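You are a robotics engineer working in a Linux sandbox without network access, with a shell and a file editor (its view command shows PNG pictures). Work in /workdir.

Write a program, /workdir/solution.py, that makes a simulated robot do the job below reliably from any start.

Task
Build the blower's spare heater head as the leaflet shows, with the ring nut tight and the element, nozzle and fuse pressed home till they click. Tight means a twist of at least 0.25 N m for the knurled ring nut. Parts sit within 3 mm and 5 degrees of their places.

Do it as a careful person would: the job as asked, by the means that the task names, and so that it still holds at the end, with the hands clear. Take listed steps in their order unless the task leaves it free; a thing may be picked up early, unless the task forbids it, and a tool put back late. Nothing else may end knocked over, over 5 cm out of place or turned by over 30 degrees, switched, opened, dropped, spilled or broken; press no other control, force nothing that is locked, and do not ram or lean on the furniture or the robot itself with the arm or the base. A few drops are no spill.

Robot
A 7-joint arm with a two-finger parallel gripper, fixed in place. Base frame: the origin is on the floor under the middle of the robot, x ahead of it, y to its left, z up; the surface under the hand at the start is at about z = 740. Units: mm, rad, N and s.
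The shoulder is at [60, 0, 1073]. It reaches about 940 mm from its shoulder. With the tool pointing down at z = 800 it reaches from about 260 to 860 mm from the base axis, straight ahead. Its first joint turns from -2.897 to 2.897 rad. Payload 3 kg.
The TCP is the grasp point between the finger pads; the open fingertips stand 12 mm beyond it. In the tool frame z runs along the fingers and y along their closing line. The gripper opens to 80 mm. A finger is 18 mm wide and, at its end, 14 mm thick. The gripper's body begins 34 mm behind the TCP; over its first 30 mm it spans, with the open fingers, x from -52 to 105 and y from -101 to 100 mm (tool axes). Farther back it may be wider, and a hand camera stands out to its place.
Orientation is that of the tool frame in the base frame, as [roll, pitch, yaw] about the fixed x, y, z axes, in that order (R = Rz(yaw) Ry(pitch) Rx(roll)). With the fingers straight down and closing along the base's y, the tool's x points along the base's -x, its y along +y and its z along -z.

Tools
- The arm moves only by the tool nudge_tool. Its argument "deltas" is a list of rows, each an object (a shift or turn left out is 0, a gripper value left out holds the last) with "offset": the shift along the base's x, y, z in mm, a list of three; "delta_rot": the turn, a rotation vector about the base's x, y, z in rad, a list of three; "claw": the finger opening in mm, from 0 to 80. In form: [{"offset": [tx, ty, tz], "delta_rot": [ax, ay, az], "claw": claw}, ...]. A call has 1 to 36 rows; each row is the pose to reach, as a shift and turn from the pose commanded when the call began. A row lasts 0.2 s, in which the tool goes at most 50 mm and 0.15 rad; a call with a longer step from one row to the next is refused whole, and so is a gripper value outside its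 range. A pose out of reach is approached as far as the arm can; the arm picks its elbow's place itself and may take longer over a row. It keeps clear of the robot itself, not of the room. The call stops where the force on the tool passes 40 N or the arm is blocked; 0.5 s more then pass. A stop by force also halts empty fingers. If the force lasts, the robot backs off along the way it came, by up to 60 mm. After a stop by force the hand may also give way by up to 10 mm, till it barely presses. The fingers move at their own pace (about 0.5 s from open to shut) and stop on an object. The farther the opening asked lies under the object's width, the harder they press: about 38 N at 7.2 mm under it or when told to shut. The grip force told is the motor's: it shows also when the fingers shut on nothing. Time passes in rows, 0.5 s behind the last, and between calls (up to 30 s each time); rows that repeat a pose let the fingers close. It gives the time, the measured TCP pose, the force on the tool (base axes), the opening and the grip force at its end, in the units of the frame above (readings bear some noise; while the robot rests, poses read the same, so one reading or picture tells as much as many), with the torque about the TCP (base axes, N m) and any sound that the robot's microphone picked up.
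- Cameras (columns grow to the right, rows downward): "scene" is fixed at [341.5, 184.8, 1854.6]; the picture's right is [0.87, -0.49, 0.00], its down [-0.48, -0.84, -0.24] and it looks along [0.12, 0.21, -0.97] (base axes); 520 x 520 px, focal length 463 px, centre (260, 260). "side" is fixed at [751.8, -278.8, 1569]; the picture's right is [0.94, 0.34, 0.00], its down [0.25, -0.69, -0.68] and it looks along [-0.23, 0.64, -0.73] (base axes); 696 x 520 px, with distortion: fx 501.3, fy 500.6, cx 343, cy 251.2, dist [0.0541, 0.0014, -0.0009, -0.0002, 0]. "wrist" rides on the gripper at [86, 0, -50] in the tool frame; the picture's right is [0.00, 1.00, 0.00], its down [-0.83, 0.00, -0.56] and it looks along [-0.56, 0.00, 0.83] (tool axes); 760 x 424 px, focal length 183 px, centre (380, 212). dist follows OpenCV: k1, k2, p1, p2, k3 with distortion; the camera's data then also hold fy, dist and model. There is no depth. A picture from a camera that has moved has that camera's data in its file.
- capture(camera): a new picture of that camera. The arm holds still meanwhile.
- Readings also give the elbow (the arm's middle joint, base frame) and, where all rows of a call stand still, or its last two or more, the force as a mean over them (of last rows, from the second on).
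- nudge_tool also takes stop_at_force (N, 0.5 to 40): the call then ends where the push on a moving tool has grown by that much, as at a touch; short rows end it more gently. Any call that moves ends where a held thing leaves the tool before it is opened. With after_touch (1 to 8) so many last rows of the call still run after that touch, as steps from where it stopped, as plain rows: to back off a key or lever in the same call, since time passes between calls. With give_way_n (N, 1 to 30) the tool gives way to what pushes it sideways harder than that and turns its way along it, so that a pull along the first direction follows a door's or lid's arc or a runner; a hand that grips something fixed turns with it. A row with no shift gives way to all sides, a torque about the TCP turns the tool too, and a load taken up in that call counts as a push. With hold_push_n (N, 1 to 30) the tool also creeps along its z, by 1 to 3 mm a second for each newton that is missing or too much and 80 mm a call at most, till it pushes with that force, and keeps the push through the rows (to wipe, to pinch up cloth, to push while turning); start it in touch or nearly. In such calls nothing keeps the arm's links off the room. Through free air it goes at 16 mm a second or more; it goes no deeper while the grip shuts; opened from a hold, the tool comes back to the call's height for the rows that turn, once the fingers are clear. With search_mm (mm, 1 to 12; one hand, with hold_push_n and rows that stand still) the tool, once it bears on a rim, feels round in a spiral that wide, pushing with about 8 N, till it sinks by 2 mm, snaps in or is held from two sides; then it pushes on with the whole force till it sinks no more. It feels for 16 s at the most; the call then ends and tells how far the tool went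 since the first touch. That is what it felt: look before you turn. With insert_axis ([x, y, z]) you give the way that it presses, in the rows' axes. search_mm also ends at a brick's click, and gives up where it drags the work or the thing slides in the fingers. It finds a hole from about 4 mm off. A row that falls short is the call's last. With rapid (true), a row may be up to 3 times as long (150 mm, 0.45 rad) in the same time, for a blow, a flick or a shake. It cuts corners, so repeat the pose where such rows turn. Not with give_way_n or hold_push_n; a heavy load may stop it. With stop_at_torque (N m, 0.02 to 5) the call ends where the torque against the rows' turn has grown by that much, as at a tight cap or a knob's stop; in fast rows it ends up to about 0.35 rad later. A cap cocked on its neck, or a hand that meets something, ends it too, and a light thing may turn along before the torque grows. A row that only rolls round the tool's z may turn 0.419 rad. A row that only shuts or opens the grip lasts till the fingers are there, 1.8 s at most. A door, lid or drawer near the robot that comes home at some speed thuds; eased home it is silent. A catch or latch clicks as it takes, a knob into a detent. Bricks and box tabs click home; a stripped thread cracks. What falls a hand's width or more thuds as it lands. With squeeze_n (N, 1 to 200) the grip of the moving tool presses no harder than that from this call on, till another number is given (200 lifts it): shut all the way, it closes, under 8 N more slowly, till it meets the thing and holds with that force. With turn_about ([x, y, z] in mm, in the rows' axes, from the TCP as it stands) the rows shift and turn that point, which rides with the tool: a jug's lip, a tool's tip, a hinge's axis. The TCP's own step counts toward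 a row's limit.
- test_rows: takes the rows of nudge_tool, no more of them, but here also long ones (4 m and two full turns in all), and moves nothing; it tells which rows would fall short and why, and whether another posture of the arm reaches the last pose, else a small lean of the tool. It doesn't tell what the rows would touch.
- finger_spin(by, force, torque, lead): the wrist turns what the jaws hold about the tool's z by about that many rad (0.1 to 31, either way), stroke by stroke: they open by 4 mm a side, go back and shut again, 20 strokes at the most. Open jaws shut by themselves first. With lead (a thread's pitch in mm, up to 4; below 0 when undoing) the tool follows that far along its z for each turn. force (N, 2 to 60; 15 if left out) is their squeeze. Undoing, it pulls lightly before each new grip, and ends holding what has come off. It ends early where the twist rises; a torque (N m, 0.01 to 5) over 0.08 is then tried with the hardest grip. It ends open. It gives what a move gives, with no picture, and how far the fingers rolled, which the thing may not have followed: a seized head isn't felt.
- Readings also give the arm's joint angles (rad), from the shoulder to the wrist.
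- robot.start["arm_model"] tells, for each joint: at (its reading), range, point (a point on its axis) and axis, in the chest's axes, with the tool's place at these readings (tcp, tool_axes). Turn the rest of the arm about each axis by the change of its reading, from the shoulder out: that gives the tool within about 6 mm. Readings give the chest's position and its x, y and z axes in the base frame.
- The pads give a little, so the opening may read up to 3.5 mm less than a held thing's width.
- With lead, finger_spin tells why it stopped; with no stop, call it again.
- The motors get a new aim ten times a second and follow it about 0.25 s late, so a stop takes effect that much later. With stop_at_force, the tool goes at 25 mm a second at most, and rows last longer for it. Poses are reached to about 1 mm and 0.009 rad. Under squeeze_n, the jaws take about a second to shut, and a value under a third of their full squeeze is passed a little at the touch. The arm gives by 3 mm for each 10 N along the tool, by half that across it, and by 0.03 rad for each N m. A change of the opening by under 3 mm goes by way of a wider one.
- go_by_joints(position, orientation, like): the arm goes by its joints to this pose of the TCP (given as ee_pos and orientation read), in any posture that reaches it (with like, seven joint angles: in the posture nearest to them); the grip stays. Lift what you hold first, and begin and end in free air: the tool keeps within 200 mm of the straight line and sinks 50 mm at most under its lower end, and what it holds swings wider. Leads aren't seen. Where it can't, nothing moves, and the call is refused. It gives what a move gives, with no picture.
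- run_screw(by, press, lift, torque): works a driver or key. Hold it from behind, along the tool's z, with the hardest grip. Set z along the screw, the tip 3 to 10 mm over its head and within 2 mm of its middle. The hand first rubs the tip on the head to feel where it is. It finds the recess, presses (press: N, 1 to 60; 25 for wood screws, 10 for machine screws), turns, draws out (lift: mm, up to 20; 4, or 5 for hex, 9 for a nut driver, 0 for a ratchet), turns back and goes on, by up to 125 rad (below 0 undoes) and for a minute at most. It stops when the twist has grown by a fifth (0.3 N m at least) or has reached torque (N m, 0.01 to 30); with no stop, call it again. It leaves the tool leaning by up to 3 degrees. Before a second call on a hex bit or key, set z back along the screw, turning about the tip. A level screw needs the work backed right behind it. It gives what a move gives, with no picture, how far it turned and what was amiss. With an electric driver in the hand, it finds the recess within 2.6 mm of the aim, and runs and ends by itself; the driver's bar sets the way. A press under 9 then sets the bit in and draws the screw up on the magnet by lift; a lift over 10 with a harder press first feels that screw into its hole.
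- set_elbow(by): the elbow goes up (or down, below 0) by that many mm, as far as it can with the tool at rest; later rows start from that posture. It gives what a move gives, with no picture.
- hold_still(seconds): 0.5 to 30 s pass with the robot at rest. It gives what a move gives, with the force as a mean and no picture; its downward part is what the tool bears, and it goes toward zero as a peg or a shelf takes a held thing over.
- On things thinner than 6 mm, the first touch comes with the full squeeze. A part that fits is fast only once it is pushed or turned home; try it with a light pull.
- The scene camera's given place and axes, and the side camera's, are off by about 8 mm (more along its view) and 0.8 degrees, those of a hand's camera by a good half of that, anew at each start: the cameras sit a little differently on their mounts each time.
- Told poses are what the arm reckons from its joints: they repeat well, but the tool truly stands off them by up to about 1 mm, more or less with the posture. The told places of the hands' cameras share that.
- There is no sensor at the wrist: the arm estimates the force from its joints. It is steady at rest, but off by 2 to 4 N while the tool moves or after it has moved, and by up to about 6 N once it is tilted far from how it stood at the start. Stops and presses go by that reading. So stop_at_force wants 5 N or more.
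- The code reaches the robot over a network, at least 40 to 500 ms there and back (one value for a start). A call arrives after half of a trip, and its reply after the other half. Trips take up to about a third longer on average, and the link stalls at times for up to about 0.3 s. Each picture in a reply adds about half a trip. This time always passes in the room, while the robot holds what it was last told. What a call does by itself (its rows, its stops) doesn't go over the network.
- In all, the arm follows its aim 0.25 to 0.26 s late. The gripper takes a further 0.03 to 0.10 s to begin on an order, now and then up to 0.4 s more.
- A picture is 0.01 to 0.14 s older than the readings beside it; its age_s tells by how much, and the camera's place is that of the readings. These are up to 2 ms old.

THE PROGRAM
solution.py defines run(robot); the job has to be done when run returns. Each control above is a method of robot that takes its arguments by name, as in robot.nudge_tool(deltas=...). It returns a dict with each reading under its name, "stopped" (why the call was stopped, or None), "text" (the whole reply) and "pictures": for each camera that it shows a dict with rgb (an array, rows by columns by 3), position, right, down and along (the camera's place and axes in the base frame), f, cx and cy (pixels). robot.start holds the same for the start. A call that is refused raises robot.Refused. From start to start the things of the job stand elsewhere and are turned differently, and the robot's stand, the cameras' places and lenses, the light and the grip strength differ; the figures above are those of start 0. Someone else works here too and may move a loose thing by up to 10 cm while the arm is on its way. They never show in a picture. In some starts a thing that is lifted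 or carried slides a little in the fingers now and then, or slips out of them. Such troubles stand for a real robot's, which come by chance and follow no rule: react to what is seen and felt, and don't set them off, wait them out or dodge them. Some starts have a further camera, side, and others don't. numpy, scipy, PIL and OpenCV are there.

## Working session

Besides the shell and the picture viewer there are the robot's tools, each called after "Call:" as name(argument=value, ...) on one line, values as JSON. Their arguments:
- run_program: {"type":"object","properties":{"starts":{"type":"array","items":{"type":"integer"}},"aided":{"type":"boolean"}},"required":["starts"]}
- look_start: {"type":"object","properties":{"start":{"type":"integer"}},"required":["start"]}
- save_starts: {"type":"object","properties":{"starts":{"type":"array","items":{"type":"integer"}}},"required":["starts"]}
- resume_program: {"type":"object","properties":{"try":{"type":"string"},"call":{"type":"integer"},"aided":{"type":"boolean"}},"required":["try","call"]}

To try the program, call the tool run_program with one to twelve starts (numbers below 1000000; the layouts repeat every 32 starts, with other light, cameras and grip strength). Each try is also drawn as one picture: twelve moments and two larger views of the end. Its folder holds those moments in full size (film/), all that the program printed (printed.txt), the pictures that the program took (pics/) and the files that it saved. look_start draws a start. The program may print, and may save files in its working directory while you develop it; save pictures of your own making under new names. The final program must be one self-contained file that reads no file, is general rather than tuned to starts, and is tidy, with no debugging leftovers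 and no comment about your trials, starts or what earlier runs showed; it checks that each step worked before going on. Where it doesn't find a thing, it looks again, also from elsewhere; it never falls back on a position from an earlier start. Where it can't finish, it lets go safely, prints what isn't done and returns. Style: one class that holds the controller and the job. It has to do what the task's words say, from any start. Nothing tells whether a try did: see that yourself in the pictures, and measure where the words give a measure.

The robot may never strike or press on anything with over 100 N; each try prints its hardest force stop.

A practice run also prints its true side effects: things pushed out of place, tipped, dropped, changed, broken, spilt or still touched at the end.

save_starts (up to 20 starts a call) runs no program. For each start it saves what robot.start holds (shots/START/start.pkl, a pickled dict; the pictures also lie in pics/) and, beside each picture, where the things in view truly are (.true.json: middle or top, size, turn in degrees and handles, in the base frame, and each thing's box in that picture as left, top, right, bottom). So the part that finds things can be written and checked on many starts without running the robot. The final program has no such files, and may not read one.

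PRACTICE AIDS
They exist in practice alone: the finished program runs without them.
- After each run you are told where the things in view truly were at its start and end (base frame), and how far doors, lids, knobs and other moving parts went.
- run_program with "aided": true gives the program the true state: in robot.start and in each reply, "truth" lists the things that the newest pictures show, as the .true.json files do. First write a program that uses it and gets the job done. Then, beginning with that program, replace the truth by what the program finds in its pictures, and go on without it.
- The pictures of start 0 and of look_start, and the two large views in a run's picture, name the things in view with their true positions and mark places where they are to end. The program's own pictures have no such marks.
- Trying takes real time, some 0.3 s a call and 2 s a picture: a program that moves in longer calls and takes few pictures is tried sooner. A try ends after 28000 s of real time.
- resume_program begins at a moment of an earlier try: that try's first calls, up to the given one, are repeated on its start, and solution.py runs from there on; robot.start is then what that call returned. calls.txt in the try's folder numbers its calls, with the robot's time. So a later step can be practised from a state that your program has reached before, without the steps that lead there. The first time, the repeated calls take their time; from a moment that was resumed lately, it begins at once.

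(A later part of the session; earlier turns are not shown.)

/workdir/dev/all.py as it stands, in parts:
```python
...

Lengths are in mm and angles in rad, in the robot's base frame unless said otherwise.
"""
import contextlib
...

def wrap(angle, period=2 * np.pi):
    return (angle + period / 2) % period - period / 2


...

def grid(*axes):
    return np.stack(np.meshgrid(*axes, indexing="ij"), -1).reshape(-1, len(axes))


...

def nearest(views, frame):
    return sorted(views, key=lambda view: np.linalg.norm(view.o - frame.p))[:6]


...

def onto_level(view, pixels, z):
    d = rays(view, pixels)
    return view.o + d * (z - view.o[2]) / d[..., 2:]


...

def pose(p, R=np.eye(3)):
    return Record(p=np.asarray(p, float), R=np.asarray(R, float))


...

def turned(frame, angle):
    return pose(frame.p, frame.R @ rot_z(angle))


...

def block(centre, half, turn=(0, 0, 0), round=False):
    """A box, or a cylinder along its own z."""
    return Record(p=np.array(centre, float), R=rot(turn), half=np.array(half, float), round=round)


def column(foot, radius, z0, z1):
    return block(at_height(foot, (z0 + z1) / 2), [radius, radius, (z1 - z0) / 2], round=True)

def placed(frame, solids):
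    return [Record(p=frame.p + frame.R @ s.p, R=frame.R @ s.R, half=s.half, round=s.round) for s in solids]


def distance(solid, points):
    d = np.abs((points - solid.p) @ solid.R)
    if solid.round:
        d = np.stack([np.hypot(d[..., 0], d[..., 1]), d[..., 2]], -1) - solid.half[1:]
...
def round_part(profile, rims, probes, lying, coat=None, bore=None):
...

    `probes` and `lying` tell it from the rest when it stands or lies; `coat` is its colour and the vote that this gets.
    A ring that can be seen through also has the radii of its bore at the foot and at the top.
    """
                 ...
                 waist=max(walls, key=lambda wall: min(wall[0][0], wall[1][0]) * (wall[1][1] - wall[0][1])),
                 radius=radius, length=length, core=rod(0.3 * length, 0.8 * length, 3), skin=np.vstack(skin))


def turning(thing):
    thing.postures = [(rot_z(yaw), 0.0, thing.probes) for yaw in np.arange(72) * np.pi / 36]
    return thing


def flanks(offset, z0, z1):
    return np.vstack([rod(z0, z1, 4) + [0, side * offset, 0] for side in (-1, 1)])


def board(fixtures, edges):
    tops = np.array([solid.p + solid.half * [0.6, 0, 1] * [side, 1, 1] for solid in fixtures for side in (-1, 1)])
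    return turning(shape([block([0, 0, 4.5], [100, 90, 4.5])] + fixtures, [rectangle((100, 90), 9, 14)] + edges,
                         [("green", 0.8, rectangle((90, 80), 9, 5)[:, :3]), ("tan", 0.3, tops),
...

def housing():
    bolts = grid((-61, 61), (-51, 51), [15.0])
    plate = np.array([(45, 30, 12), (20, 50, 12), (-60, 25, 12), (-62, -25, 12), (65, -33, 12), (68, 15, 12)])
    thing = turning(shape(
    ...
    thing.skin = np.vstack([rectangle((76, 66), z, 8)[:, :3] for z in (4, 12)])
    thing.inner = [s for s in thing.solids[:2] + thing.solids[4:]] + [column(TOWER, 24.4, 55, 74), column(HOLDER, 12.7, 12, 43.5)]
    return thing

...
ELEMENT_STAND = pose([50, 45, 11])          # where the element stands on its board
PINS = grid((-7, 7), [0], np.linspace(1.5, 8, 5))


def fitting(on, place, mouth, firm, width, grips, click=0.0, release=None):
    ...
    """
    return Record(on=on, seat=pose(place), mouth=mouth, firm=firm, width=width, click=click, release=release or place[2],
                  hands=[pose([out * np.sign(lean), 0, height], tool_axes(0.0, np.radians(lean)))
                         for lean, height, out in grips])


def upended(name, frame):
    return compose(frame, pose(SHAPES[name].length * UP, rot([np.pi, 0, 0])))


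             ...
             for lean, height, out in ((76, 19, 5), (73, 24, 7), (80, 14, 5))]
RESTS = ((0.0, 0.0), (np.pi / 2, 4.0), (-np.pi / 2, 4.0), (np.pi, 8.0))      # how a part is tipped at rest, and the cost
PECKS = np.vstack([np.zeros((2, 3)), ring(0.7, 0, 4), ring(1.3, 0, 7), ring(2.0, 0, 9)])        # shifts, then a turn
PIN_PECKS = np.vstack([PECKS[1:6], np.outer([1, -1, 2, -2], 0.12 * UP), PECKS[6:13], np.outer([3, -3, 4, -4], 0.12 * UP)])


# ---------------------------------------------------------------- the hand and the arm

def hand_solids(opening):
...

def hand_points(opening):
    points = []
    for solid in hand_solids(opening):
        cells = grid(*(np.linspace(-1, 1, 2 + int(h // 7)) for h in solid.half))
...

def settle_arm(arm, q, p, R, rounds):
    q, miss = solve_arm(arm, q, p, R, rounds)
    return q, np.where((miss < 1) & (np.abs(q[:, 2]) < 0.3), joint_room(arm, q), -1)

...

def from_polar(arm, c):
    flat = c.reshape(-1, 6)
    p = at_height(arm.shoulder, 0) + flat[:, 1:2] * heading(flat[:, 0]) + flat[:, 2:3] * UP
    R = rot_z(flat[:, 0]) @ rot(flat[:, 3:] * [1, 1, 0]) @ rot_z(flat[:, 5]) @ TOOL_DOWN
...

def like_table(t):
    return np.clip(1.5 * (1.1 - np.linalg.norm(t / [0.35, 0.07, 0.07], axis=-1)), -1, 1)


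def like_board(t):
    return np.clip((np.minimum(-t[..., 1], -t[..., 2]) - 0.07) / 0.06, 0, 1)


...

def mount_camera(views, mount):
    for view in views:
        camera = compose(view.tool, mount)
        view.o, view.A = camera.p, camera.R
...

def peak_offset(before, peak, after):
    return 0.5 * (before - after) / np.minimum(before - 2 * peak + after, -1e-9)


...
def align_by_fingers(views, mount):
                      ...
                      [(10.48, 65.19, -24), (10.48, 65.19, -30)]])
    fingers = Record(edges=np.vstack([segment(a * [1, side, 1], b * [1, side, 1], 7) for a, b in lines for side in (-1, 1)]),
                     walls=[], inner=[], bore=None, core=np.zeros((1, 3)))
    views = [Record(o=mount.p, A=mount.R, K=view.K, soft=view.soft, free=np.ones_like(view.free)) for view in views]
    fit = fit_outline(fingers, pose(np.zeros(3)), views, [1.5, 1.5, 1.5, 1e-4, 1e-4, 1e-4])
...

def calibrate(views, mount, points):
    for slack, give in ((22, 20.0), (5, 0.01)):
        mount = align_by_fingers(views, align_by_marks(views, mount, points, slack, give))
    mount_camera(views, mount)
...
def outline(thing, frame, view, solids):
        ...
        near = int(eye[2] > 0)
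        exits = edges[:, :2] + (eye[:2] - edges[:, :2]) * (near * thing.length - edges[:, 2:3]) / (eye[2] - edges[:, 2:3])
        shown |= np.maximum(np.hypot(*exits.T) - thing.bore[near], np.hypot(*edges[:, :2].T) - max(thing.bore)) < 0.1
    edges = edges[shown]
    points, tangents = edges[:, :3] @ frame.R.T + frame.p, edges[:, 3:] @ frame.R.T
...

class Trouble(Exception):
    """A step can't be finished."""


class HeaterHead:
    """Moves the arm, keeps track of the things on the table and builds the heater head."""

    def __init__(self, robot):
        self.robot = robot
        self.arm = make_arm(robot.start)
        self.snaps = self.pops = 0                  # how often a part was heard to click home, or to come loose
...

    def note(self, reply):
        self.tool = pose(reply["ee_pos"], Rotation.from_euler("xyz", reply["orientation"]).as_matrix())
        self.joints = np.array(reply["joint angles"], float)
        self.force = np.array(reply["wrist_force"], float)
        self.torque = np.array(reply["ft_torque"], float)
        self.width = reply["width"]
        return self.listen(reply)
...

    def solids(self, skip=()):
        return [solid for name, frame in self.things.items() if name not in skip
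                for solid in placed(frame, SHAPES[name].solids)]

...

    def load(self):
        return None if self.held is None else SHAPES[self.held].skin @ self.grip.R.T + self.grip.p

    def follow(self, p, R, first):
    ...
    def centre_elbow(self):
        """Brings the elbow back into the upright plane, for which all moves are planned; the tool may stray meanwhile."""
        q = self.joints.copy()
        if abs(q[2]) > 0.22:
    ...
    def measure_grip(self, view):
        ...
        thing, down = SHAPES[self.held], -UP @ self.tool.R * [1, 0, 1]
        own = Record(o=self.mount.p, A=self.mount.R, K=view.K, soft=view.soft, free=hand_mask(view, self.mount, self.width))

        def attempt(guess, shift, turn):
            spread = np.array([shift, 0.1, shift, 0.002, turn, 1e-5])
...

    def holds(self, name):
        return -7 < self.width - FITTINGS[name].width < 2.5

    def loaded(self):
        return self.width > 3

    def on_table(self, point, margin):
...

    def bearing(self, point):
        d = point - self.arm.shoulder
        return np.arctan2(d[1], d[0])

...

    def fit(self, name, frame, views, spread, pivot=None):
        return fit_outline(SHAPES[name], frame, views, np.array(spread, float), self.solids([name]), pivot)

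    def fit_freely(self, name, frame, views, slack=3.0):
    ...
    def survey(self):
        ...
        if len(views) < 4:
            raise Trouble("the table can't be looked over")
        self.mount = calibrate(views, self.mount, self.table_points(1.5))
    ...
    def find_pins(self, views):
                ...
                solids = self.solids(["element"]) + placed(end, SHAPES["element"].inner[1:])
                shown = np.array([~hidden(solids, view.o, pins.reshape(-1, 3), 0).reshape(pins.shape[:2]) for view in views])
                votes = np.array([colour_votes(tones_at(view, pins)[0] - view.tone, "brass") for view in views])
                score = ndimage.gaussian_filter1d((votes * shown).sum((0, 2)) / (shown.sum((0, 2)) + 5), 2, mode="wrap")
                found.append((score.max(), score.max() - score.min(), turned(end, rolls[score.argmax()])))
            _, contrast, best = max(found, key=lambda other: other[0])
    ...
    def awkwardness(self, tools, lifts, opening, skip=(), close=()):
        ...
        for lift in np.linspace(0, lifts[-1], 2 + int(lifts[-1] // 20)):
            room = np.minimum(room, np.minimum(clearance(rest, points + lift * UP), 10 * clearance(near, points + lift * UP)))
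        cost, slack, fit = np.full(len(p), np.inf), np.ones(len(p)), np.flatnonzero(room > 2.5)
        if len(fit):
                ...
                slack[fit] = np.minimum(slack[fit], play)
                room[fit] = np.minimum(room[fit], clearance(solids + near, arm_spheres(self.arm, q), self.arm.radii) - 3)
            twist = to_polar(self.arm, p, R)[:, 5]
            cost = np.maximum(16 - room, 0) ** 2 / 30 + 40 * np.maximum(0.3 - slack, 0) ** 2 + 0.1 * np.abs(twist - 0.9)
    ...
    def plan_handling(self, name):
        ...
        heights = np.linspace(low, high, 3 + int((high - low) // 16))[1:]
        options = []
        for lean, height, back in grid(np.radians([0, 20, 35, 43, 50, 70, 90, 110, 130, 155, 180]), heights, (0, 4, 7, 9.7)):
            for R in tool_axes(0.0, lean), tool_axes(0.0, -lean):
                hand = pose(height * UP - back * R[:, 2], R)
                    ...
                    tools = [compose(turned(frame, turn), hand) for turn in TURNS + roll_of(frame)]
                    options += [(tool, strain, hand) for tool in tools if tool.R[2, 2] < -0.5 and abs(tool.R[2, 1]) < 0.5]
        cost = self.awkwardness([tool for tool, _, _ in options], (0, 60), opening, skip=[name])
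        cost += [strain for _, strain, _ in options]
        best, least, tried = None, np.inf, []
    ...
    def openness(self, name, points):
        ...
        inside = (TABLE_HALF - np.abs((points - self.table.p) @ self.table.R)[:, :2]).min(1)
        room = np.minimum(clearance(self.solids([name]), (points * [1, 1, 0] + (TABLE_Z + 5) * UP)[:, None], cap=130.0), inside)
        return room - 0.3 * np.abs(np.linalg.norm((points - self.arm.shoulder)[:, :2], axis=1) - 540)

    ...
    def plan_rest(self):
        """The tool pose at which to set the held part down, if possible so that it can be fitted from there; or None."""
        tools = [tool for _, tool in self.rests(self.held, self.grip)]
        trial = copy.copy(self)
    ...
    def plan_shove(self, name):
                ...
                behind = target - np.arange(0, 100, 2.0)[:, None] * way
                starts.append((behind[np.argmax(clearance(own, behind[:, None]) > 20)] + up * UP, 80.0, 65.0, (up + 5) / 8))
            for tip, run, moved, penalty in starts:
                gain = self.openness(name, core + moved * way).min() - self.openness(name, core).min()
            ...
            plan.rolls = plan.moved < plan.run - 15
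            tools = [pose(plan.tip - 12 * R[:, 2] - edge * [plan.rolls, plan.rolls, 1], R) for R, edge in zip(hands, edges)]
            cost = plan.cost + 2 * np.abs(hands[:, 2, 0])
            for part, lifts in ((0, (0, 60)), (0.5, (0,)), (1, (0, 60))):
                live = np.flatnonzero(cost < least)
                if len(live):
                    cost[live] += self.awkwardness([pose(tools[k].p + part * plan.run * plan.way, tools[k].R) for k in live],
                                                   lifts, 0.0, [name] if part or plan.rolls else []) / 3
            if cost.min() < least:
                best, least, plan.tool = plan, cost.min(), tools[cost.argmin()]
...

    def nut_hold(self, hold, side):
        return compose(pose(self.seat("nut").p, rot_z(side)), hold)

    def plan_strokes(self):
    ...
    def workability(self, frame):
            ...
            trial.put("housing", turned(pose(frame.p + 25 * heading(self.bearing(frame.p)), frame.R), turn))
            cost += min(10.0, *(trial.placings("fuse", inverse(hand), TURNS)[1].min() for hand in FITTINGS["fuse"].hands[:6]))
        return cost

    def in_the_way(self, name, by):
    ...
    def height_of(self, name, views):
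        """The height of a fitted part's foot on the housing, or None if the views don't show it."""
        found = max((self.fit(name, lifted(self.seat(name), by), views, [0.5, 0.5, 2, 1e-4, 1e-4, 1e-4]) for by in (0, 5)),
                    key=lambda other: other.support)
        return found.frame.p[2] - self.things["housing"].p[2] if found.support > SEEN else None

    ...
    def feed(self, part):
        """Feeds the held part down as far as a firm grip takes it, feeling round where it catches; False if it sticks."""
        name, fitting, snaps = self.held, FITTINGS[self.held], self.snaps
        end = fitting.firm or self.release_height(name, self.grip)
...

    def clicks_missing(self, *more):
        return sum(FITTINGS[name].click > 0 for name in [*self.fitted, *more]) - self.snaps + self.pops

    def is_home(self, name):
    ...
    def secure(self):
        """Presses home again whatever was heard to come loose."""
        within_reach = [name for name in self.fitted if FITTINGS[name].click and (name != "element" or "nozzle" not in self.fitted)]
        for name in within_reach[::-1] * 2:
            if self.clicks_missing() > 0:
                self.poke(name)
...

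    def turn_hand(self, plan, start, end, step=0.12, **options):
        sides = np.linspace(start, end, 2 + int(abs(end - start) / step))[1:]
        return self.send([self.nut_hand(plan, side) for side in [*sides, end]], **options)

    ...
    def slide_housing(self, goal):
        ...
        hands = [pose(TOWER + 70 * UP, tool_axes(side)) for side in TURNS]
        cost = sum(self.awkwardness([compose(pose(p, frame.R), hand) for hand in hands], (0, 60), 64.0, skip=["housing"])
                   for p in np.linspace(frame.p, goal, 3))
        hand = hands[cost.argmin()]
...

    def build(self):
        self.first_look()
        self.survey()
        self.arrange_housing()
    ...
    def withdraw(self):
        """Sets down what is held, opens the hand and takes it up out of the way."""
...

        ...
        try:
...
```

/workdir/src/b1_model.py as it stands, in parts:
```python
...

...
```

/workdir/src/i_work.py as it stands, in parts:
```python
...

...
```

```bash
cd /workdir; cat dev/hooks.py dev/trace.py; cat ed.py; ls runs | tail -5; ls shots | wc -l; nproc
```

```text
# ---- development hooks
import pickle, time
np.set_printoptions(precision=2, suppress=True, linewidth=170)
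STD=('clock','ee_pos','orientation','wrist_force','ft_torque','width','gripper_force','joint angles','elbow','joints allow','chest ','mean force','stops so far','hardest press','taken')
def log(*a):
    with open('log.txt','a') as f: print(*a,file=f)
class Spy:
    def __init__(s,r):
        s.r=r; s.start=r.start; s.Refused=r.Refused; s.truth={}; s.shots=[]; s.last=r.start; s.see(r.start); s.n=0; s.widths=[]; s.grip_n=0; s.truth0=dict(s.truth)
    def see(s,o):
        for t in o.get('truth',[]) or []: s.truth[t['name']]=t
    def __getattr__(s,name):
        f=getattr(s.r,name)
        def call(**kw):
            o=f(**kw); s.see(o); s.n+=1
            if 'ee_pos' in o: s.last=o; s.widths.append(o['width']); s.grip_n=max(s.grip_n,o['gripper_force'])
            ex=[l[:150] for l in o.get('text','').split('\n') if l and not l.startswith(STD)]
            if ex: log('   >>',s.n,s.last.get('clock'),ex)
            if name=='capture':
                s.shots.append(dict(cam=kw['camera'],pic=o['pictures'][kw['camera']],ee_pos=s.last['ee_pos'],orientation=s.last['orientation'],width=s.last['width'],truth=dict(s.truth),n=s.n,clock=s.last.get('clock')))
            return o
        return call
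    def save(s,**more):
        pickle.dump(dict(start={k:v for k,v in s.start.items()},shots=s.shots,truth=s.truth,truth0=s.truth0,**more),open('shots.pkl','wb'))


SHORT={'heater housing':'housing','mica sleeve':'sleeve','diffuser disc':'disc','ribbed guard':'guard','heating element':'element','knurled ring nut':'nut','copper nozzle':'nozzle','thermal fuse':'fuse','heater leaflet':'leaflet'}
def tru(job,name):
    t={SHORT.get(k,k):v for k,v in job.robot.truth.items()}.get(name)
    return '' if t is None else f"T{name} {t['centre']} y{t['yaw']:.0f} t{t['tilt']} {t['foot_top_z']}"
def fr(name,f):
    c=f.p+f.R[:,2]*(SHAPES[name].length/2 if name in FITTINGS else 38)
    return f'{name} {c.round(1)} y{np.degrees(yaw_of(f)):.1f} t{np.degrees(tilt_of(f)):.1f}'
def gr(g): return 'None' if g is None else f'{g.p.round(2)} ax{np.degrees(np.arctan2(g.R[0,2],-g.R[2,2])):.2f}'
def trace(method,show):
    inner=getattr(HeaterHead,method)
    def outer(self,*a,**k):
        before=Record(things=dict(self.things),grip=self.grip,held=self.held,fits=len(FITS),n=self.robot.n,q=self.joints)
        if method=='wrench': self.robot.widths=[]
        out=inner(self,*a,**k)
        try:
            text=show(self,before,out,*a,**k)
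        except Exception as e: text=f'trace error {e!r}'
        if text is not None: log(f"{self.robot.n:4d} {self.robot.last['clock']:6.1f} {method}",text)
        return out
    setattr(HeaterHead,method,outer)
FITS=[]
_fo=fit_outline
def fit_outline(thing,*a,**k):
    f=_fo(thing,*a,**k); FITS.append(f); return f
def note_shot(s,**k):
    if s.robot.shots: s.robot.shots[-1].setdefault('notes',[]).append(dict(k,things={n:(f.p,f.R) for n,f in s.things.items()},held=s.held,grip=s.grip and (s.grip.p,s.grip.R),fitted=list(s.fitted),last_seen=dict(s.last_seen),mount=(s.mount.p,s.mount.R),table=(s.table.p,s.table.R)))
trace('glance',lambda s,b,o: note_shot(s,what='glance'))
trace('survey',lambda s,b,o: ' '.join(n for n in SHAPES if n not in s.things))
trace('search',lambda s,b,o,n: fr(n,s.things[n])+' '+tru(s,n))
trace('inspect',lambda s,b,o,n: note_shot(s,what='inspect',name=n,views=len(o)) or fr(n,s.things[n])+f' sup {s.fit(n,s.things[n],o,[.01]*3+[1e-5]*3).support:.2f} '+tru(s,n))
trace('confirm',lambda s,b,o,n,*a: note_shot(s,what='confirm',name=n,ok=o) or f'{o} {fr(n,s.things[n])} d{(s.things[n].p-b.things[n].p).round(2)} sup {FITS[-1].support:.2f}/{FITS[-1].count} '+tru(s,n))
trace('measure_grip',lambda s,b,o,v: note_shot(s,what='grip',ok=o) or f'{o} w{s.width} {gr(b.grip)} -> '+f'{gr(s.grip)} near {FITS[b.fits].support:.2f}/{FITS[b.fits].count} best {max(f.support for f in FITS[b.fits:]):.2f} n{len(FITS)-b.fits}'+'  '+fr(b.held,compose(s.tool,s.grip))+' '+tru(s,b.held))
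trace('take',lambda s,b,o,n,t: f'{n} {s.held is not None} c{t.cost:.1f} w{s.width} q{s.joints}')
trace('travel',lambda s,b,o,g,*a: None if o else f'FAILED {g.p} gap {gap(s.tool,g):.1f} q{s.joints}')
trace('change_posture',lambda s,b,o,g: f'{o} q{s.joints}')
trace('line_up',lambda s,b,o: f'{o and o.p} q{s.joints}')
trace('sink',lambda s,b,o,h,st,trim=None: f'{o} to {h:.1f} foot {s.foot()} '+(f'off {(compose(s.tool,s.grip).p-trim)[:2]} ' if trim is not None else '')+f'lag {(s.tool.p-s.aim.p).round(1)} F{s.force} c{s.clicks}')
trace('feed',lambda s,b,o,p: f'{o}')
trace('press',lambda s,b,o,*a: f'{o} z {s.tool.p[2]} foot {s.foot() if s.held else None} c{s.clicks}')
trace('insert',lambda s,b,o: f'{b.held} {o} c{s.clicks}')
trace('plan_strokes',lambda s,b,o: o and f'{[h is o.hold for h in NUT_HOLDS].index(True)} {o.first:.2f} {o.last:.2f}')
trace('stroke',lambda s,b,o,p: f'{o} lag {(s.tool.p-s.aim.p).round(1)} c{s.clicks}')
trace('wrench',lambda s,b,o,p: f'{o} '+' '.join(f'{w:.1f}' for w in s.robot.widths[-21:])+f' N{s.robot.grip_n:.0f}')
trace('raise_elbow',lambda s,b,o: None if s.robot.n==b.n else f'{b.q[2]:.2f} -> q{s.joints}')
trace('poke',lambda s,b,o,n: f'{n} c{s.clicks}')
trace('lower',lambda s,b,o,by: f'{by:.1f} '+fr(b.held,s.things[b.held]))
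trace('set_down',lambda s,b,o: fr(b.held,s.things[b.held]) if b.held in s.things else 'lost')
trace('note_loss',lambda s,b,o: f'{b.held} at {s.tool.p}')
trace('slide_housing',lambda s,b,o,g: f'{g}'+' got '+fr('housing',s.things['housing']))
trace('height_of',lambda s,b,o,n,v: f'{n} {o and round(o,1)}')
trace('swing_joints',lambda s,b,o,*a: f'{o} q{s.joints}')
trace('plan_handling',lambda s,b,o,n: o and f'{n} {gr(compose(inverse(o.tool),o.frame))} c{o.cost:.1f}')
HeaterHead.clicks=property(lambda s: s.snaps-s.pops)
trace('find_pins',lambda s,b,o,v: f'{o} '+fr('element',s.things['element'])+f' roll {np.degrees(roll_of(s.things["element"])):.0f} '+tru(s,'element'))
trace('plan_shove',lambda s,b,o,n: f'{n} '+str(o and (o.rolls,o.tool.p.round(),o.tool.R[:,2],o.way)))
trace('plan_grasp',lambda s,b,o,n: None if o else f'{n} None')
trace('tighten',lambda s,b,o: 'done')


def run(robot):
    import traceback
    spy=Spy(robot); job=HeaterHead(spy)
    try:
        job.work(); log('END',job.done); print(round(spy.last['clock']),'s')
    except Exception as e:
        print('CRASH',repr(e)[:200]); log(traceback.format_exc())
    spy.save()
def sub(f,a,b):
    f='/workdir/'+f; s=open(f).read(); assert s.count(a)==1,(f,a,s.count(a)); open(f,'w').write(s.replace(a,b))
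def method(f,name,new):
    """replace a def (method or function) by new text"""
    import re
    f='/workdir/'+f; s=open(f).read(); m=re.search(r'^( *)def '+name+r'\(',s,re.M); assert m,name
    ind=m.group(1); e=re.search(r'\n\n+(?= {0,%d}\S)'%len(ind),s[m.start():])
    end=m.start()+e.start() if e else len(s.rstrip('\n'))
    open(f,'w').write(s[:m.start()]+new.strip('\n')+s[end:] if new else s[:m.start()]+s[end:].lstrip('\n'))
043_start127
043_start38
043_start85
044_start38
045_start38
32
2
```

```bash
cd /workdir; time python dev/t57.py
```

```text
0.40 [ 300.2  -375.91  764.5 ]
0.40 [ 300.2  -378.81  764.5 ]
0.39 [ 336.15 -408.86  764.5 ]
0.39 [ 333.25 -408.86  764.5 ]
0.39 [790.77 424.99 764.5 ]
true [605.25  63.81 794.5 ] 133.90427406151167 0.4484021750170111 [-0.05 -0.72 -0.69]
0.44 [610.77  64.99 773.5 ] -> [606.58  66.15 792.51] 115 0.28
0.37 [598.63  23.3  773.5 ] -> [601.35  37.62 775.87] 90 0.22
0.36 [598.77  22.99 773.5 ] -> [598.1   19.48 771.04] 90 0.21
0.36 [606.2   23.19 773.5 ] -> [604.83  41.99 777.49] 90 0.23
0.36 [606.2   26.09 773.5 ] -> [606.92  27.06 799.18] 90 0.21
true [605.11  63.46 794.65] 132.9685372851713 0.45025195076840063 [-0.06 -0.73 -0.68]
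grasp 5.418585422119051
real	0m49.649s
user	1m22.959s
sys	0m0.501s
```

```bash
cd /workdir; time python dev/t6.py 0 3 7 12 2>&1 | tail
```

```text
0: tab [600. 389.] 45.0 absent 0.10 45s
3: tab [562. 496.] 45.0 disc [1. 0. 0.]6 absent 0.07 34s
7: tab [ 651. -201.] 0.0 absent 0.06 38s
12: tab [649. 153.] 0.0 absent 0.06 35s
real	2m38.807s
user	4m36.118s
sys	0m1.660s
```

```bash
cd /workdir; cp -r src /tmp/src_before_tidy; python - <<'E'
from ed import *
sub('src/g_look.py','''            found += [about(middle + by * frame.R[:, 2], np.pi * unit(np.cross(level, frame.R[:, 2]))) for by in (-3, 3)]
''','''            found += [grounded(name, about(middle, pitch * level)) for pitch in (-0.75, 0.75) * fallen]
            end_for_end = np.pi * unit(np.cross(level, frame.R[:, 2]))
            found += [about(middle + by * frame.R[:, 2], end_for_end) for by in (-3, 3)]
''')
sub('src/g_look.py','''        sunk = floor - found.frame.p[2] - (thing.skin @ found.frame.R[2]).min()
''','''        sunk = floor - lowest(name, found.frame)
''')
sub('src/b1_model.py','''def long_grips(height):
''','''def lowest(name, frame):
    """The height of a part's lowest point."""
    return frame.p[2] + (SHAPES[name].skin @ frame.R[2]).min()


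def grounded(name, frame):
    """That pose, raised or lowered till the part touches the table."""
    return lifted(frame, TABLE_Z - lowest(name, frame))


def long_grips(height):
''')
sub('src/i_work.py','''                lowest = (np.vstack([self.load(), hand_points(self.width)]) @ self.tool.R[2]).min() + self.tool.p[2]
                return self.lower(lowest - TABLE_Z)
''','''                below = (np.vstack([self.load(), hand_points(self.width)]) @ self.tool.R[2]).min()
                return self.lower(self.tool.p[2] + below - TABLE_Z)
''')
E
time python dev/t57.py
```

```text
0.40 [ 300.2  -375.91  764.5 ]
0.40 [ 300.2  -378.81  764.5 ]
0.39 [ 336.15 -408.86  764.5 ]
0.39 [ 333.25 -408.86  764.5 ]
0.39 [790.77 424.99 764.5 ]
true [605.25  63.81 794.5 ] 133.90427406151167 0.4484021750170111 [-0.05 -0.72 -0.69]
0.44 [610.77  64.99 773.5 ] -> [605.12  63.46 794.62] 133 0.45
0.37 [598.63  23.3  773.5 ] -> [601.35  37.62 775.87] 90 0.22
0.36 [598.77  22.99 773.5 ] -> [598.1   19.48 771.04] 90 0.21
0.36 [606.2   23.19 773.5 ] -> [604.83  41.99 777.49] 90 0.23
0.36 [606.2   26.09 773.5 ] -> [606.92  27.06 799.18] 90 0.21
true [605.11  63.46 794.65] 132.9685372851713 0.45025195076840063 [-0.06 -0.73 -0.68]
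grasp 5.418585422119051
real	0m50.247s
user	1m29.354s
sys	0m0.367s
```

```bash
cd /workdir; python - <<'E'
from ed import *
import re
A,B1,B2,C,D,F,G,H,I=['src/'+n+'.py' for n in 'a_geom b1_model b2_arm c_table d_find f_control g_look h_job i_work'.split()]

sub(A,'''Lengths are in mm and angles in rad, in the robot's base frame unless said otherwise.
''','''The hand camera looks over the table, and each thing is found by its colours and measured by fitting its outline.
Each part is then gripped, measured again in the fingers, fed onto the housing by feel and checked by sound and sight.
Lengths are in mm and angles in rad, in the robot's base frame unless said otherwise.
''')
sub(A,'''def wrap(angle''','''def wrap(angle''')
sub(A,'''def grid(*axes):
''','''def grid(*axes):
    """All combinations of the values, one to a row."""
''')
sub(A,'''def nearest(views, frame):
''','''def nearest(views, frame):
    """The views that were taken closest to a pose."""
''')
sub(A,'''def onto_level(view, pixels, z):
''','''def onto_level(view, pixels, z):
    """Where the rays through the pixels meet the height z."""
''')

sub(B1,'''def pose(p, R=np.eye(3)):
''','''def pose(p, R=np.eye(3)):
    """A place p and axes R."""
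''')
sub(B1,'''def turned(frame, angle):
''','''def turned(frame, angle):
    """A pose turned about its own z."""
''')
sub(B1,'''def distance(solid, points):
''','''def distance(solid, points):
    """How far points are from a solid; below 0 inside it."""
''')
sub(B1,'''def block(centre, half, turn=(0, 0, 0), round=False):
    """A box, or a cylinder along its own z."""
    return Record(p=np.array(centre, float), R=rot(turn), half=np.array(half, float), round=round)''',
'''def block(centre, half, turn=(0, 0, 0), cylinder=False):
    """A box, or a cylinder along its own z."""
    return Record(p=np.array(centre, float), R=rot(turn), half=np.array(half, float), cylinder=cylinder)''')
s=open(B1).read()
s=s.replace('round=True','cylinder=True').replace('round=s.round','cylinder=s.cylinder').replace('solid.round','solid.cylinder')
open(B1,'w').write(s)
sub(B1,'''    `probes` and `lying` tell it from the rest when it stands or lies; `coat` is its colour and the vote that this gets.
''','''    `probes` and `lying` tell it from the rest when it stands or lies; `coat` is its colour and that colour's vote.
''')
sub(B1,'''                 radius=radius, length=length, core=''','''                 length=length, core=''')
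sub(B1,'''def turning(thing):
''','''def turning(thing):
    """Lets a thing that stands on the table face any way."""
''')
sub(B1,'''def flanks(offset, z0, z1):
''','''def flanks(offset, z0, z1):
    """Points on both sides of a part's axis."""
''')
sub(B1,'''def board(fixtures, edges):
''','''def board(fixtures, edges):
    """A green board with those fixtures on it."""
''')
sub(B1,'''def housing():
''','''def housing():
    """The foot plate with the threaded tower and the fuse holder."""
''')
sub(B1,'''    thing.inner = [s for s in thing.solids[:2] + thing.solids[4:]] + [column(TOWER, 24.4, 55, 74), column(HOLDER, 12.7, 12, 43.5)]
''','''    thing.inner = thing.solids[:2] + thing.solids[4:] + [column(TOWER, 24.4, 55, 74), column(HOLDER, 12.7, 12, 43.5)]
''')
sub(B1,'''PINS = grid((-7, 7), [0], np.linspace(1.5, 8, 5))
''','''PINS = grid((-7, 7), [0], np.linspace(1.5, 8, 5))       # points on the element's two pins
''')
sub(B1,'''    return Record(on=on, seat=pose(place), mouth=mouth, firm=firm, width=width, click=click, release=release or place[2],
                  hands=[pose([out * np.sign(lean), 0, height], tool_axes(0.0, np.radians(lean)))
                         for lean, height, out in grips])
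''','''    hands = [pose([out * np.sign(lean), 0, height], tool_axes(0.0, np.radians(lean))) for lean, height, out in grips]
    return Record(on=on, seat=pose(place), mouth=mouth, firm=firm, width=width, hands=hands, click=click,
                  release=release or place[2])
''')
sub(B1,'''def upended(name, frame):
''','''def upended(name, frame):
    """The pose of a part that fills the same space end for end."""
''')
sub(B1,'''def long_grips(height):
''','''def long_grips(height):
    """Grips on a long part at about that height, from straight above to level."""
''')
sub(B1,'''RESTS = ((0.0, 0.0), (np.pi / 2, 4.0), (-np.pi / 2, 4.0), (np.pi, 8.0))      # how a part is tipped at rest, and the cost
PECKS = np.vstack([np.zeros((2, 3)), ring(0.7, 0, 4), ring(1.3, 0, 7), ring(2.0, 0, 9)])        # shifts, then a turn
PIN_PECKS = np.vstack([PECKS[1:6], np.outer([1, -1, 2, -2], 0.12 * UP), PECKS[6:13], np.outer([3, -3, 4, -4], 0.12 * UP)])
''','''RESTS = ((0.0, 0.0), (np.pi / 2, 4.0), (-np.pi / 2, 4.0), (np.pi, 8.0))     # how a part is tipped at rest, and the cost

# Where to feel for the way in when a part catches, as a shift along x and y and a turn about z.
PECKS = np.vstack([np.zeros((2, 3)), ring(0.7, 0, 4), ring(1.3, 0, 7), ring(2.0, 0, 9)])
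PIN_PECKS = np.vstack([PECKS[1:6], np.outer([1, -1, 2, -2], 0.12 * UP),
                       PECKS[6:13], np.outer([3, -3, 4, -4], 0.12 * UP)])
''')

sub(B2,'''def hand_points(opening):
''','''def hand_points(opening):
    """Points on the hand's surface, in the tool frame."""
''')
sub(B2,'''def settle_arm(arm, q, p, R, rounds):
''','''def settle_arm(arm, q, p, R, rounds):
    """Postures near q for the tool poses and their room to the joint limits (-1 where the pose is out of reach)."""
''')
sub(B2,'''def from_polar(arm, c):
''','''def from_polar(arm, c):
    """The reverse of `to_polar`."""
''')

sub(C,'''def like_table(t):
''','''def like_table(t):
    """How much (-1 to 1) tones, measured against the table's, look like the bare table."""
''')
sub(C,'''def like_board(t):
''','''def like_board(t):
    """How much (0 to 1) they look like a green board."""
''')
sub(C,'''def mount_camera(views, mount):
''','''def mount_camera(views, mount):
    """Places the views' cameras for that pose of the camera on the tool."""
''')
sub(C,'''def peak_offset(before, peak, after):
''','''def peak_offset(before, peak, after):
    """Where a parabola through three samples has its top, from the middle one."""
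''')
sub(C,'''    fingers = Record(edges=np.vstack([segment(a * [1, side, 1], b * [1, side, 1], 7) for a, b in lines for side in (-1, 1)]),
                     walls=[], inner=[], bore=None, core=np.zeros((1, 3)))
''','''    edges = [segment(a * [1, side, 1], b * [1, side, 1], 7) for a, b in lines for side in (-1, 1)]
    fingers = Record(edges=np.vstack(edges), walls=[], inner=[], bore=None, core=np.zeros((1, 3)))
''')
sub(C,'''def calibrate(views, mount, points):
''','''def calibrate(views, mount, points):
    """The hand camera's true pose on the tool, first roughly and then finely."""
''')

sub(D,'''        exits = edges[:, :2] + (eye[:2] - edges[:, :2]) * (near * thing.length - edges[:, 2:3]) / (eye[2] - edges[:, 2:3])
        shown |= np.maximum(np.hypot(*exits.T) - thing.bore[near], np.hypot(*edges[:, :2].T) - max(thing.bore)) < 0.1
''','''        xy, z = edges[:, :2], edges[:, 2:3]
        exits = xy + (eye[:2] - xy) * (near * thing.length - z) / (eye[2] - z)
        shown |= np.maximum(np.hypot(*exits.T) - thing.bore[near], np.hypot(*xy.T) - max(thing.bore)) < 0.1
''')

sub(F,'''class Trouble(Exception):
    """A step can't be finished."""


''','')
sub(F,'''    """Moves the arm, keeps track of the things on the table and builds the heater head."""
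''','''    """Moves the arm, keeps track of the things on the table and builds the heater head.

    A step that can't be finished raises RuntimeError.
    """
''')
sub(F,'''        self.force = np.array(reply["wrist_force"], float)
        self.torque = np.array(reply["ft_torque"], float)
''','')
sub(F,'''    def note(self, reply):
''','''    def note(self, reply):
        """Takes in the readings and sounds of a reply."""
''')
sub(F,'''    def solids(self, skip=()):
''','''    def solids(self, skip=()):
        """The solids of the things that are known."""
''')
sub(F,'''    def load(self):
''','''    def load(self):
        """Points on the held part, in the tool frame."""
''')
sub(F,'''        """Brings the elbow back into the upright plane, for which all moves are planned; the tool may stray meanwhile."""
''','''        """Brings the elbow back into the upright plane, for which all moves are planned."""
''')
sub(F,'''        own = Record(o=self.mount.p, A=self.mount.R, K=view.K, soft=view.soft, free=hand_mask(view, self.mount, self.width))
''','''        own = Record(o=self.mount.p, A=self.mount.R, K=view.K, soft=view.soft,
                     free=hand_mask(view, self.mount, self.width))
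''')
sub(F,'''    def holds(self, name):
''','''    def holds(self, name):
        """Whether the shut fingers stand as far apart as that part is wide."""
''')
sub(F,'''    def loaded(self):
''','''    def loaded(self):
        """Whether anything is between the shut fingers."""
''')
sub(F,'''    def bearing(self, point):
''','''    def bearing(self, point):
        """The compass angle of a point, seen from the shoulder."""
''')

sub(G,'''    def fit(self, name, frame, views, spread, pivot=None):
        return fit_outline(SHAPES[name], frame, views, np.array(spread, float), self.solids([name]), pivot)
''','''    def fit(self, name, frame, views, spread):
        """Fits a thing's outline where the other things don't hide it."""
        return fit_outline(SHAPES[name], frame, views, np.array(spread, float), self.solids([name]))
''')
sub(G,'''                shown = np.array([~hidden(solids, view.o, pins.reshape(-1, 3), 0).reshape(pins.shape[:2]) for view in views])
                votes = np.array([colour_votes(tones_at(view, pins)[0] - view.tone, "brass") for view in views])
''','''                votes = np.array([colour_votes(tones_at(view, pins)[0] - view.tone, "brass") for view in views])
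                shown = ~np.reshape([hidden(solids, view.o, pins.reshape(-1, 3), 0) for view in views], votes.shape)
''')

sub(H,'''            room = np.minimum(room, np.minimum(clearance(rest, points + lift * UP), 10 * clearance(near, points + lift * UP)))
''','''            raised = points + lift * UP
            room = np.minimum(room, np.minimum(clearance(rest, raised), 10 * clearance(near, raised)))
''')
sub(H,'''                room[fit] = np.minimum(room[fit], clearance(solids + near, arm_spheres(self.arm, q), self.arm.radii) - 3)
''','''                links = clearance(solids + near, arm_spheres(self.arm, q), self.arm.radii)
                room[fit] = np.minimum(room[fit], links - 3)
''')
sub(H,'''        options = []
        for lean, height, back in grid(np.radians([0, 20, 35, 43, 50, 70, 90, 110, 130, 155, 180]), heights, (0, 4, 7, 9.7)):
''','''        leans, options = np.radians([0, 20, 35, 43, 50, 70, 90, 110, 130, 155, 180]), []
        for lean, height, back in grid(leans, heights, (0, 4, 7, 9.7)):
''')
sub(H,'''                    options += [(tool, strain, hand) for tool in tools if tool.R[2, 2] < -0.5 and abs(tool.R[2, 1]) < 0.5]
''','''                    options += [(tool, strain, hand) for tool in tools
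                                if tool.R[2, 2] < -0.5 and abs(tool.R[2, 1]) < 0.5]
''')
sub(H,'''        room = np.minimum(clearance(self.solids([name]), (points * [1, 1, 0] + (TABLE_Z + 5) * UP)[:, None], cap=130.0), inside)
''','''        low = points * [1, 1, 0] + (TABLE_Z + 5) * UP
        room = np.minimum(clearance(self.solids([name]), low[:, None], cap=130.0), inside)
''')
sub(H,'''        """The tool pose at which to set the held part down, if possible so that it can be fitted from there; or None."""
''','''        """The tool pose at which to set the held part down, at best so that it can be fitted from there; or None."""
''')
sub(H,'''                starts.append((behind[np.argmax(clearance(own, behind[:, None]) > 20)] + up * UP, 80.0, 65.0, (up + 5) / 8))
''','''                clear = behind[np.argmax(clearance(own, behind[:, None]) > 20)]
                starts.append((clear + up * UP, 80.0, 65.0, (up + 5) / 8))
''')
sub(H,'''            tools = [pose(plan.tip - 12 * R[:, 2] - edge * [plan.rolls, plan.rolls, 1], R) for R, edge in zip(hands, edges)]
''','''            tools = [pose(plan.tip - 12 * R[:, 2] - edge * [plan.rolls, plan.rolls, 1], R)
                     for R, edge in zip(hands, edges)]
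''')
sub(H,'''                    cost[live] += self.awkwardness([pose(tools[k].p + part * plan.run * plan.way, tools[k].R) for k in live],
                                                   lifts, 0.0, [name] if part or plan.rolls else []) / 3
''','''                    onward = [pose(tools[k].p + part * plan.run * plan.way, tools[k].R) for k in live]
                    cost[live] += self.awkwardness(onward, lifts, 0.0, [name] if part or plan.rolls else []) / 3
''')
sub(H,'''            cost += min(10.0, *(trial.placings("fuse", inverse(hand), TURNS)[1].min() for hand in FITTINGS["fuse"].hands[:6]))
''','''            cost += min(10.0, *(trial.placings("fuse", inverse(hand), TURNS)[1].min()
                                for hand in FITTINGS["fuse"].hands[:6]))
''')
sub(H,'''    def nut_hold(self, hold, side):
''','''    def nut_hold(self, hold, side):
        """The hand's pose on the seated nut, leaning toward that side."""
''')

sub(I,'''        found = max((self.fit(name, lifted(self.seat(name), by), views, [0.5, 0.5, 2, 1e-4, 1e-4, 1e-4]) for by in (0, 5)),
                    key=lambda other: other.support)
''','''        spread = [0.5, 0.5, 2, 1e-4, 1e-4, 1e-4]
        found = max((self.fit(name, lifted(self.seat(name), by), views, spread) for by in (0, 5)),
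                    key=lambda other: other.support)
''')
sub(I,'''        """Feeds the held part down as far as a firm grip takes it, feeling round where it catches; False if it sticks."""
''','''        """Feeds the held part down as far as a firm grip may, feeling round where it catches; False if it sticks."""
''')
sub(I,'''    def clicks_missing(self, *more):
''','''    def clicks_missing(self, *more):
        """How many of the fitted parts, and of those named, should have clicked home but aren't."""
''')
sub(I,'''        within_reach = [name for name in self.fitted if FITTINGS[name].click and (name != "element" or "nozzle" not in self.fitted)]
''','''        within_reach = [name for name in self.fitted
                        if FITTINGS[name].click and (name != "element" or "nozzle" not in self.fitted)]
''')
sub(I,'''    def turn_hand(self, plan, start, end, step=0.12, **options):
''','''    def turn_hand(self, plan, start, end, step=0.12, **options):
        """Takes the hand round the tower from one side to another; False if it was stopped."""
''')
sub(I,'''        cost = sum(self.awkwardness([compose(pose(p, frame.R), hand) for hand in hands], (0, 60), 64.0, skip=["housing"])
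                   for p in''','''        cost = sum(self.awkwardness([compose(pose(p, frame.R), hand) for hand in hands], (0, 60), 64.0, ["housing"])
                   for p in''')
sub(I,'''    def build(self):
''','''    def build(self):
        """The job's steps in the leaflet's order."""
''')
sub(I,'''    def work(self):
''','''    def work(self):
        """Does the job, or lets go safely and tells what is left of it."""
''')
sub(I,'with contextlib.suppress(Trouble, self.robot.Refused):','with contextlib.suppress(Exception):')
sub(I,'with contextlib.suppress(self.robot.Refused):','with contextlib.suppress(Exception):')
sub(I,'except (Trouble, self.robot.Refused) as trouble:','except Exception as trouble:')
for f in (F,G,H,I):
    s=open(f).read(); open(f,'w').write(s.replace('raise Trouble(','raise RuntimeError('))
sub('dev/trace.py',' F{s.force}','')
E
grep -n "Trouble\|\.round\b\|pivot" src/*.py | head -20; awk 'length>120 {print FILENAME":"FNR": "length}' src/*.py; grep -n "self.fit(" src/*.py
```

```text
src/d_find.py:123:def fit_outline(thing, frame, views, spread, solids=(), pivot=None):
src/d_find.py:126:    `spread` holds the likely shifts and turns, along and about the axes of `pivot`.
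src/d_find.py:128:    pivot = pivot or pose(frame.p + frame.R @ thing.core.mean(0))
src/d_find.py:129:    moves = np.kron(np.eye(2), pivot.R) * spread
src/d_find.py:134:        return pose(pivot.p + shift + rot(turn) @ (frame.p - pivot.p), rot(turn) @ frame.R)
src/d_find.py:144:            J = np.hstack([pull, np.cross(points - pivot.p - moves[:3] @ x, pull)]) @ moves
src/f_control.py:151:                found[rows.round(2).tobytes()] = rows
src/f_control.py:254:            return fit_outline(thing, guess, [own], spread, pivot=pose(np.zeros(3)))
src/h_job.py:186:        edges = -9 * np.sign(hands[:, 2:, 0].round(3)) * hands[:, :, 0]
src/g_look.py:11:            return self.fit(name, frame, views, [slack, slack, 0.5, 1e-4, 1e-4, 0.01 * slack])
src/g_look.py:13:        found = self.fit(name, frame, views, [slack] * 3 + [slack * np.clip(1.2 / thing.length, 0.02, 0.07)] * 3)
src/g_look.py:16:            found = self.fit(name, straight, views, [1, 1, 1, 0.001, 0.001, 1e-5])
src/g_look.py:21:            flat = self.fit(name, flat, views, [1, 1, 1, 1e-4, 1e-4, 0.02])
src/i_work.py:10:        found = self.fit(name, frame, [view], [slack, slack, 0.1, 1e-4, 1e-4, 0.004 * (name == "housing")])
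src/i_work.py:37:        found = max((self.fit(name, lifted(self.seat(name), by), views, spread) for by in (0, 5)),
```

```bash
cd /workdir; cat src/*.py > solution.py && python -m py_compile solution.py && wc -l solution.py && grep -c '^class ' solution.py; grep -n 'open(\|pickle\|truth\|print(' solution.py; python dev/t6.py 5; python - <<'E'
exec(open('/workdir/dev/lib.py').read())
job=world(9)
t=time.time()
print(job.plan_housing(), job.plan_shove('fuse') is not None, job.plan_handling('guard') is not None, job.plan_grasp('sleeve') is not None, time.time()-t)
E
cp solution.py dev/final_v1.py
```

```text
2159 solution.py
1
2151:            print("The heater head is built.")
2155:            print(f"Stopped because {trouble}. Not done: {', '.join(left)}.")
5: tab [493. 495.] 45.0 absent 0.07 23s
[508.16 490.4  740.25] True True True 16.482102870941162
```

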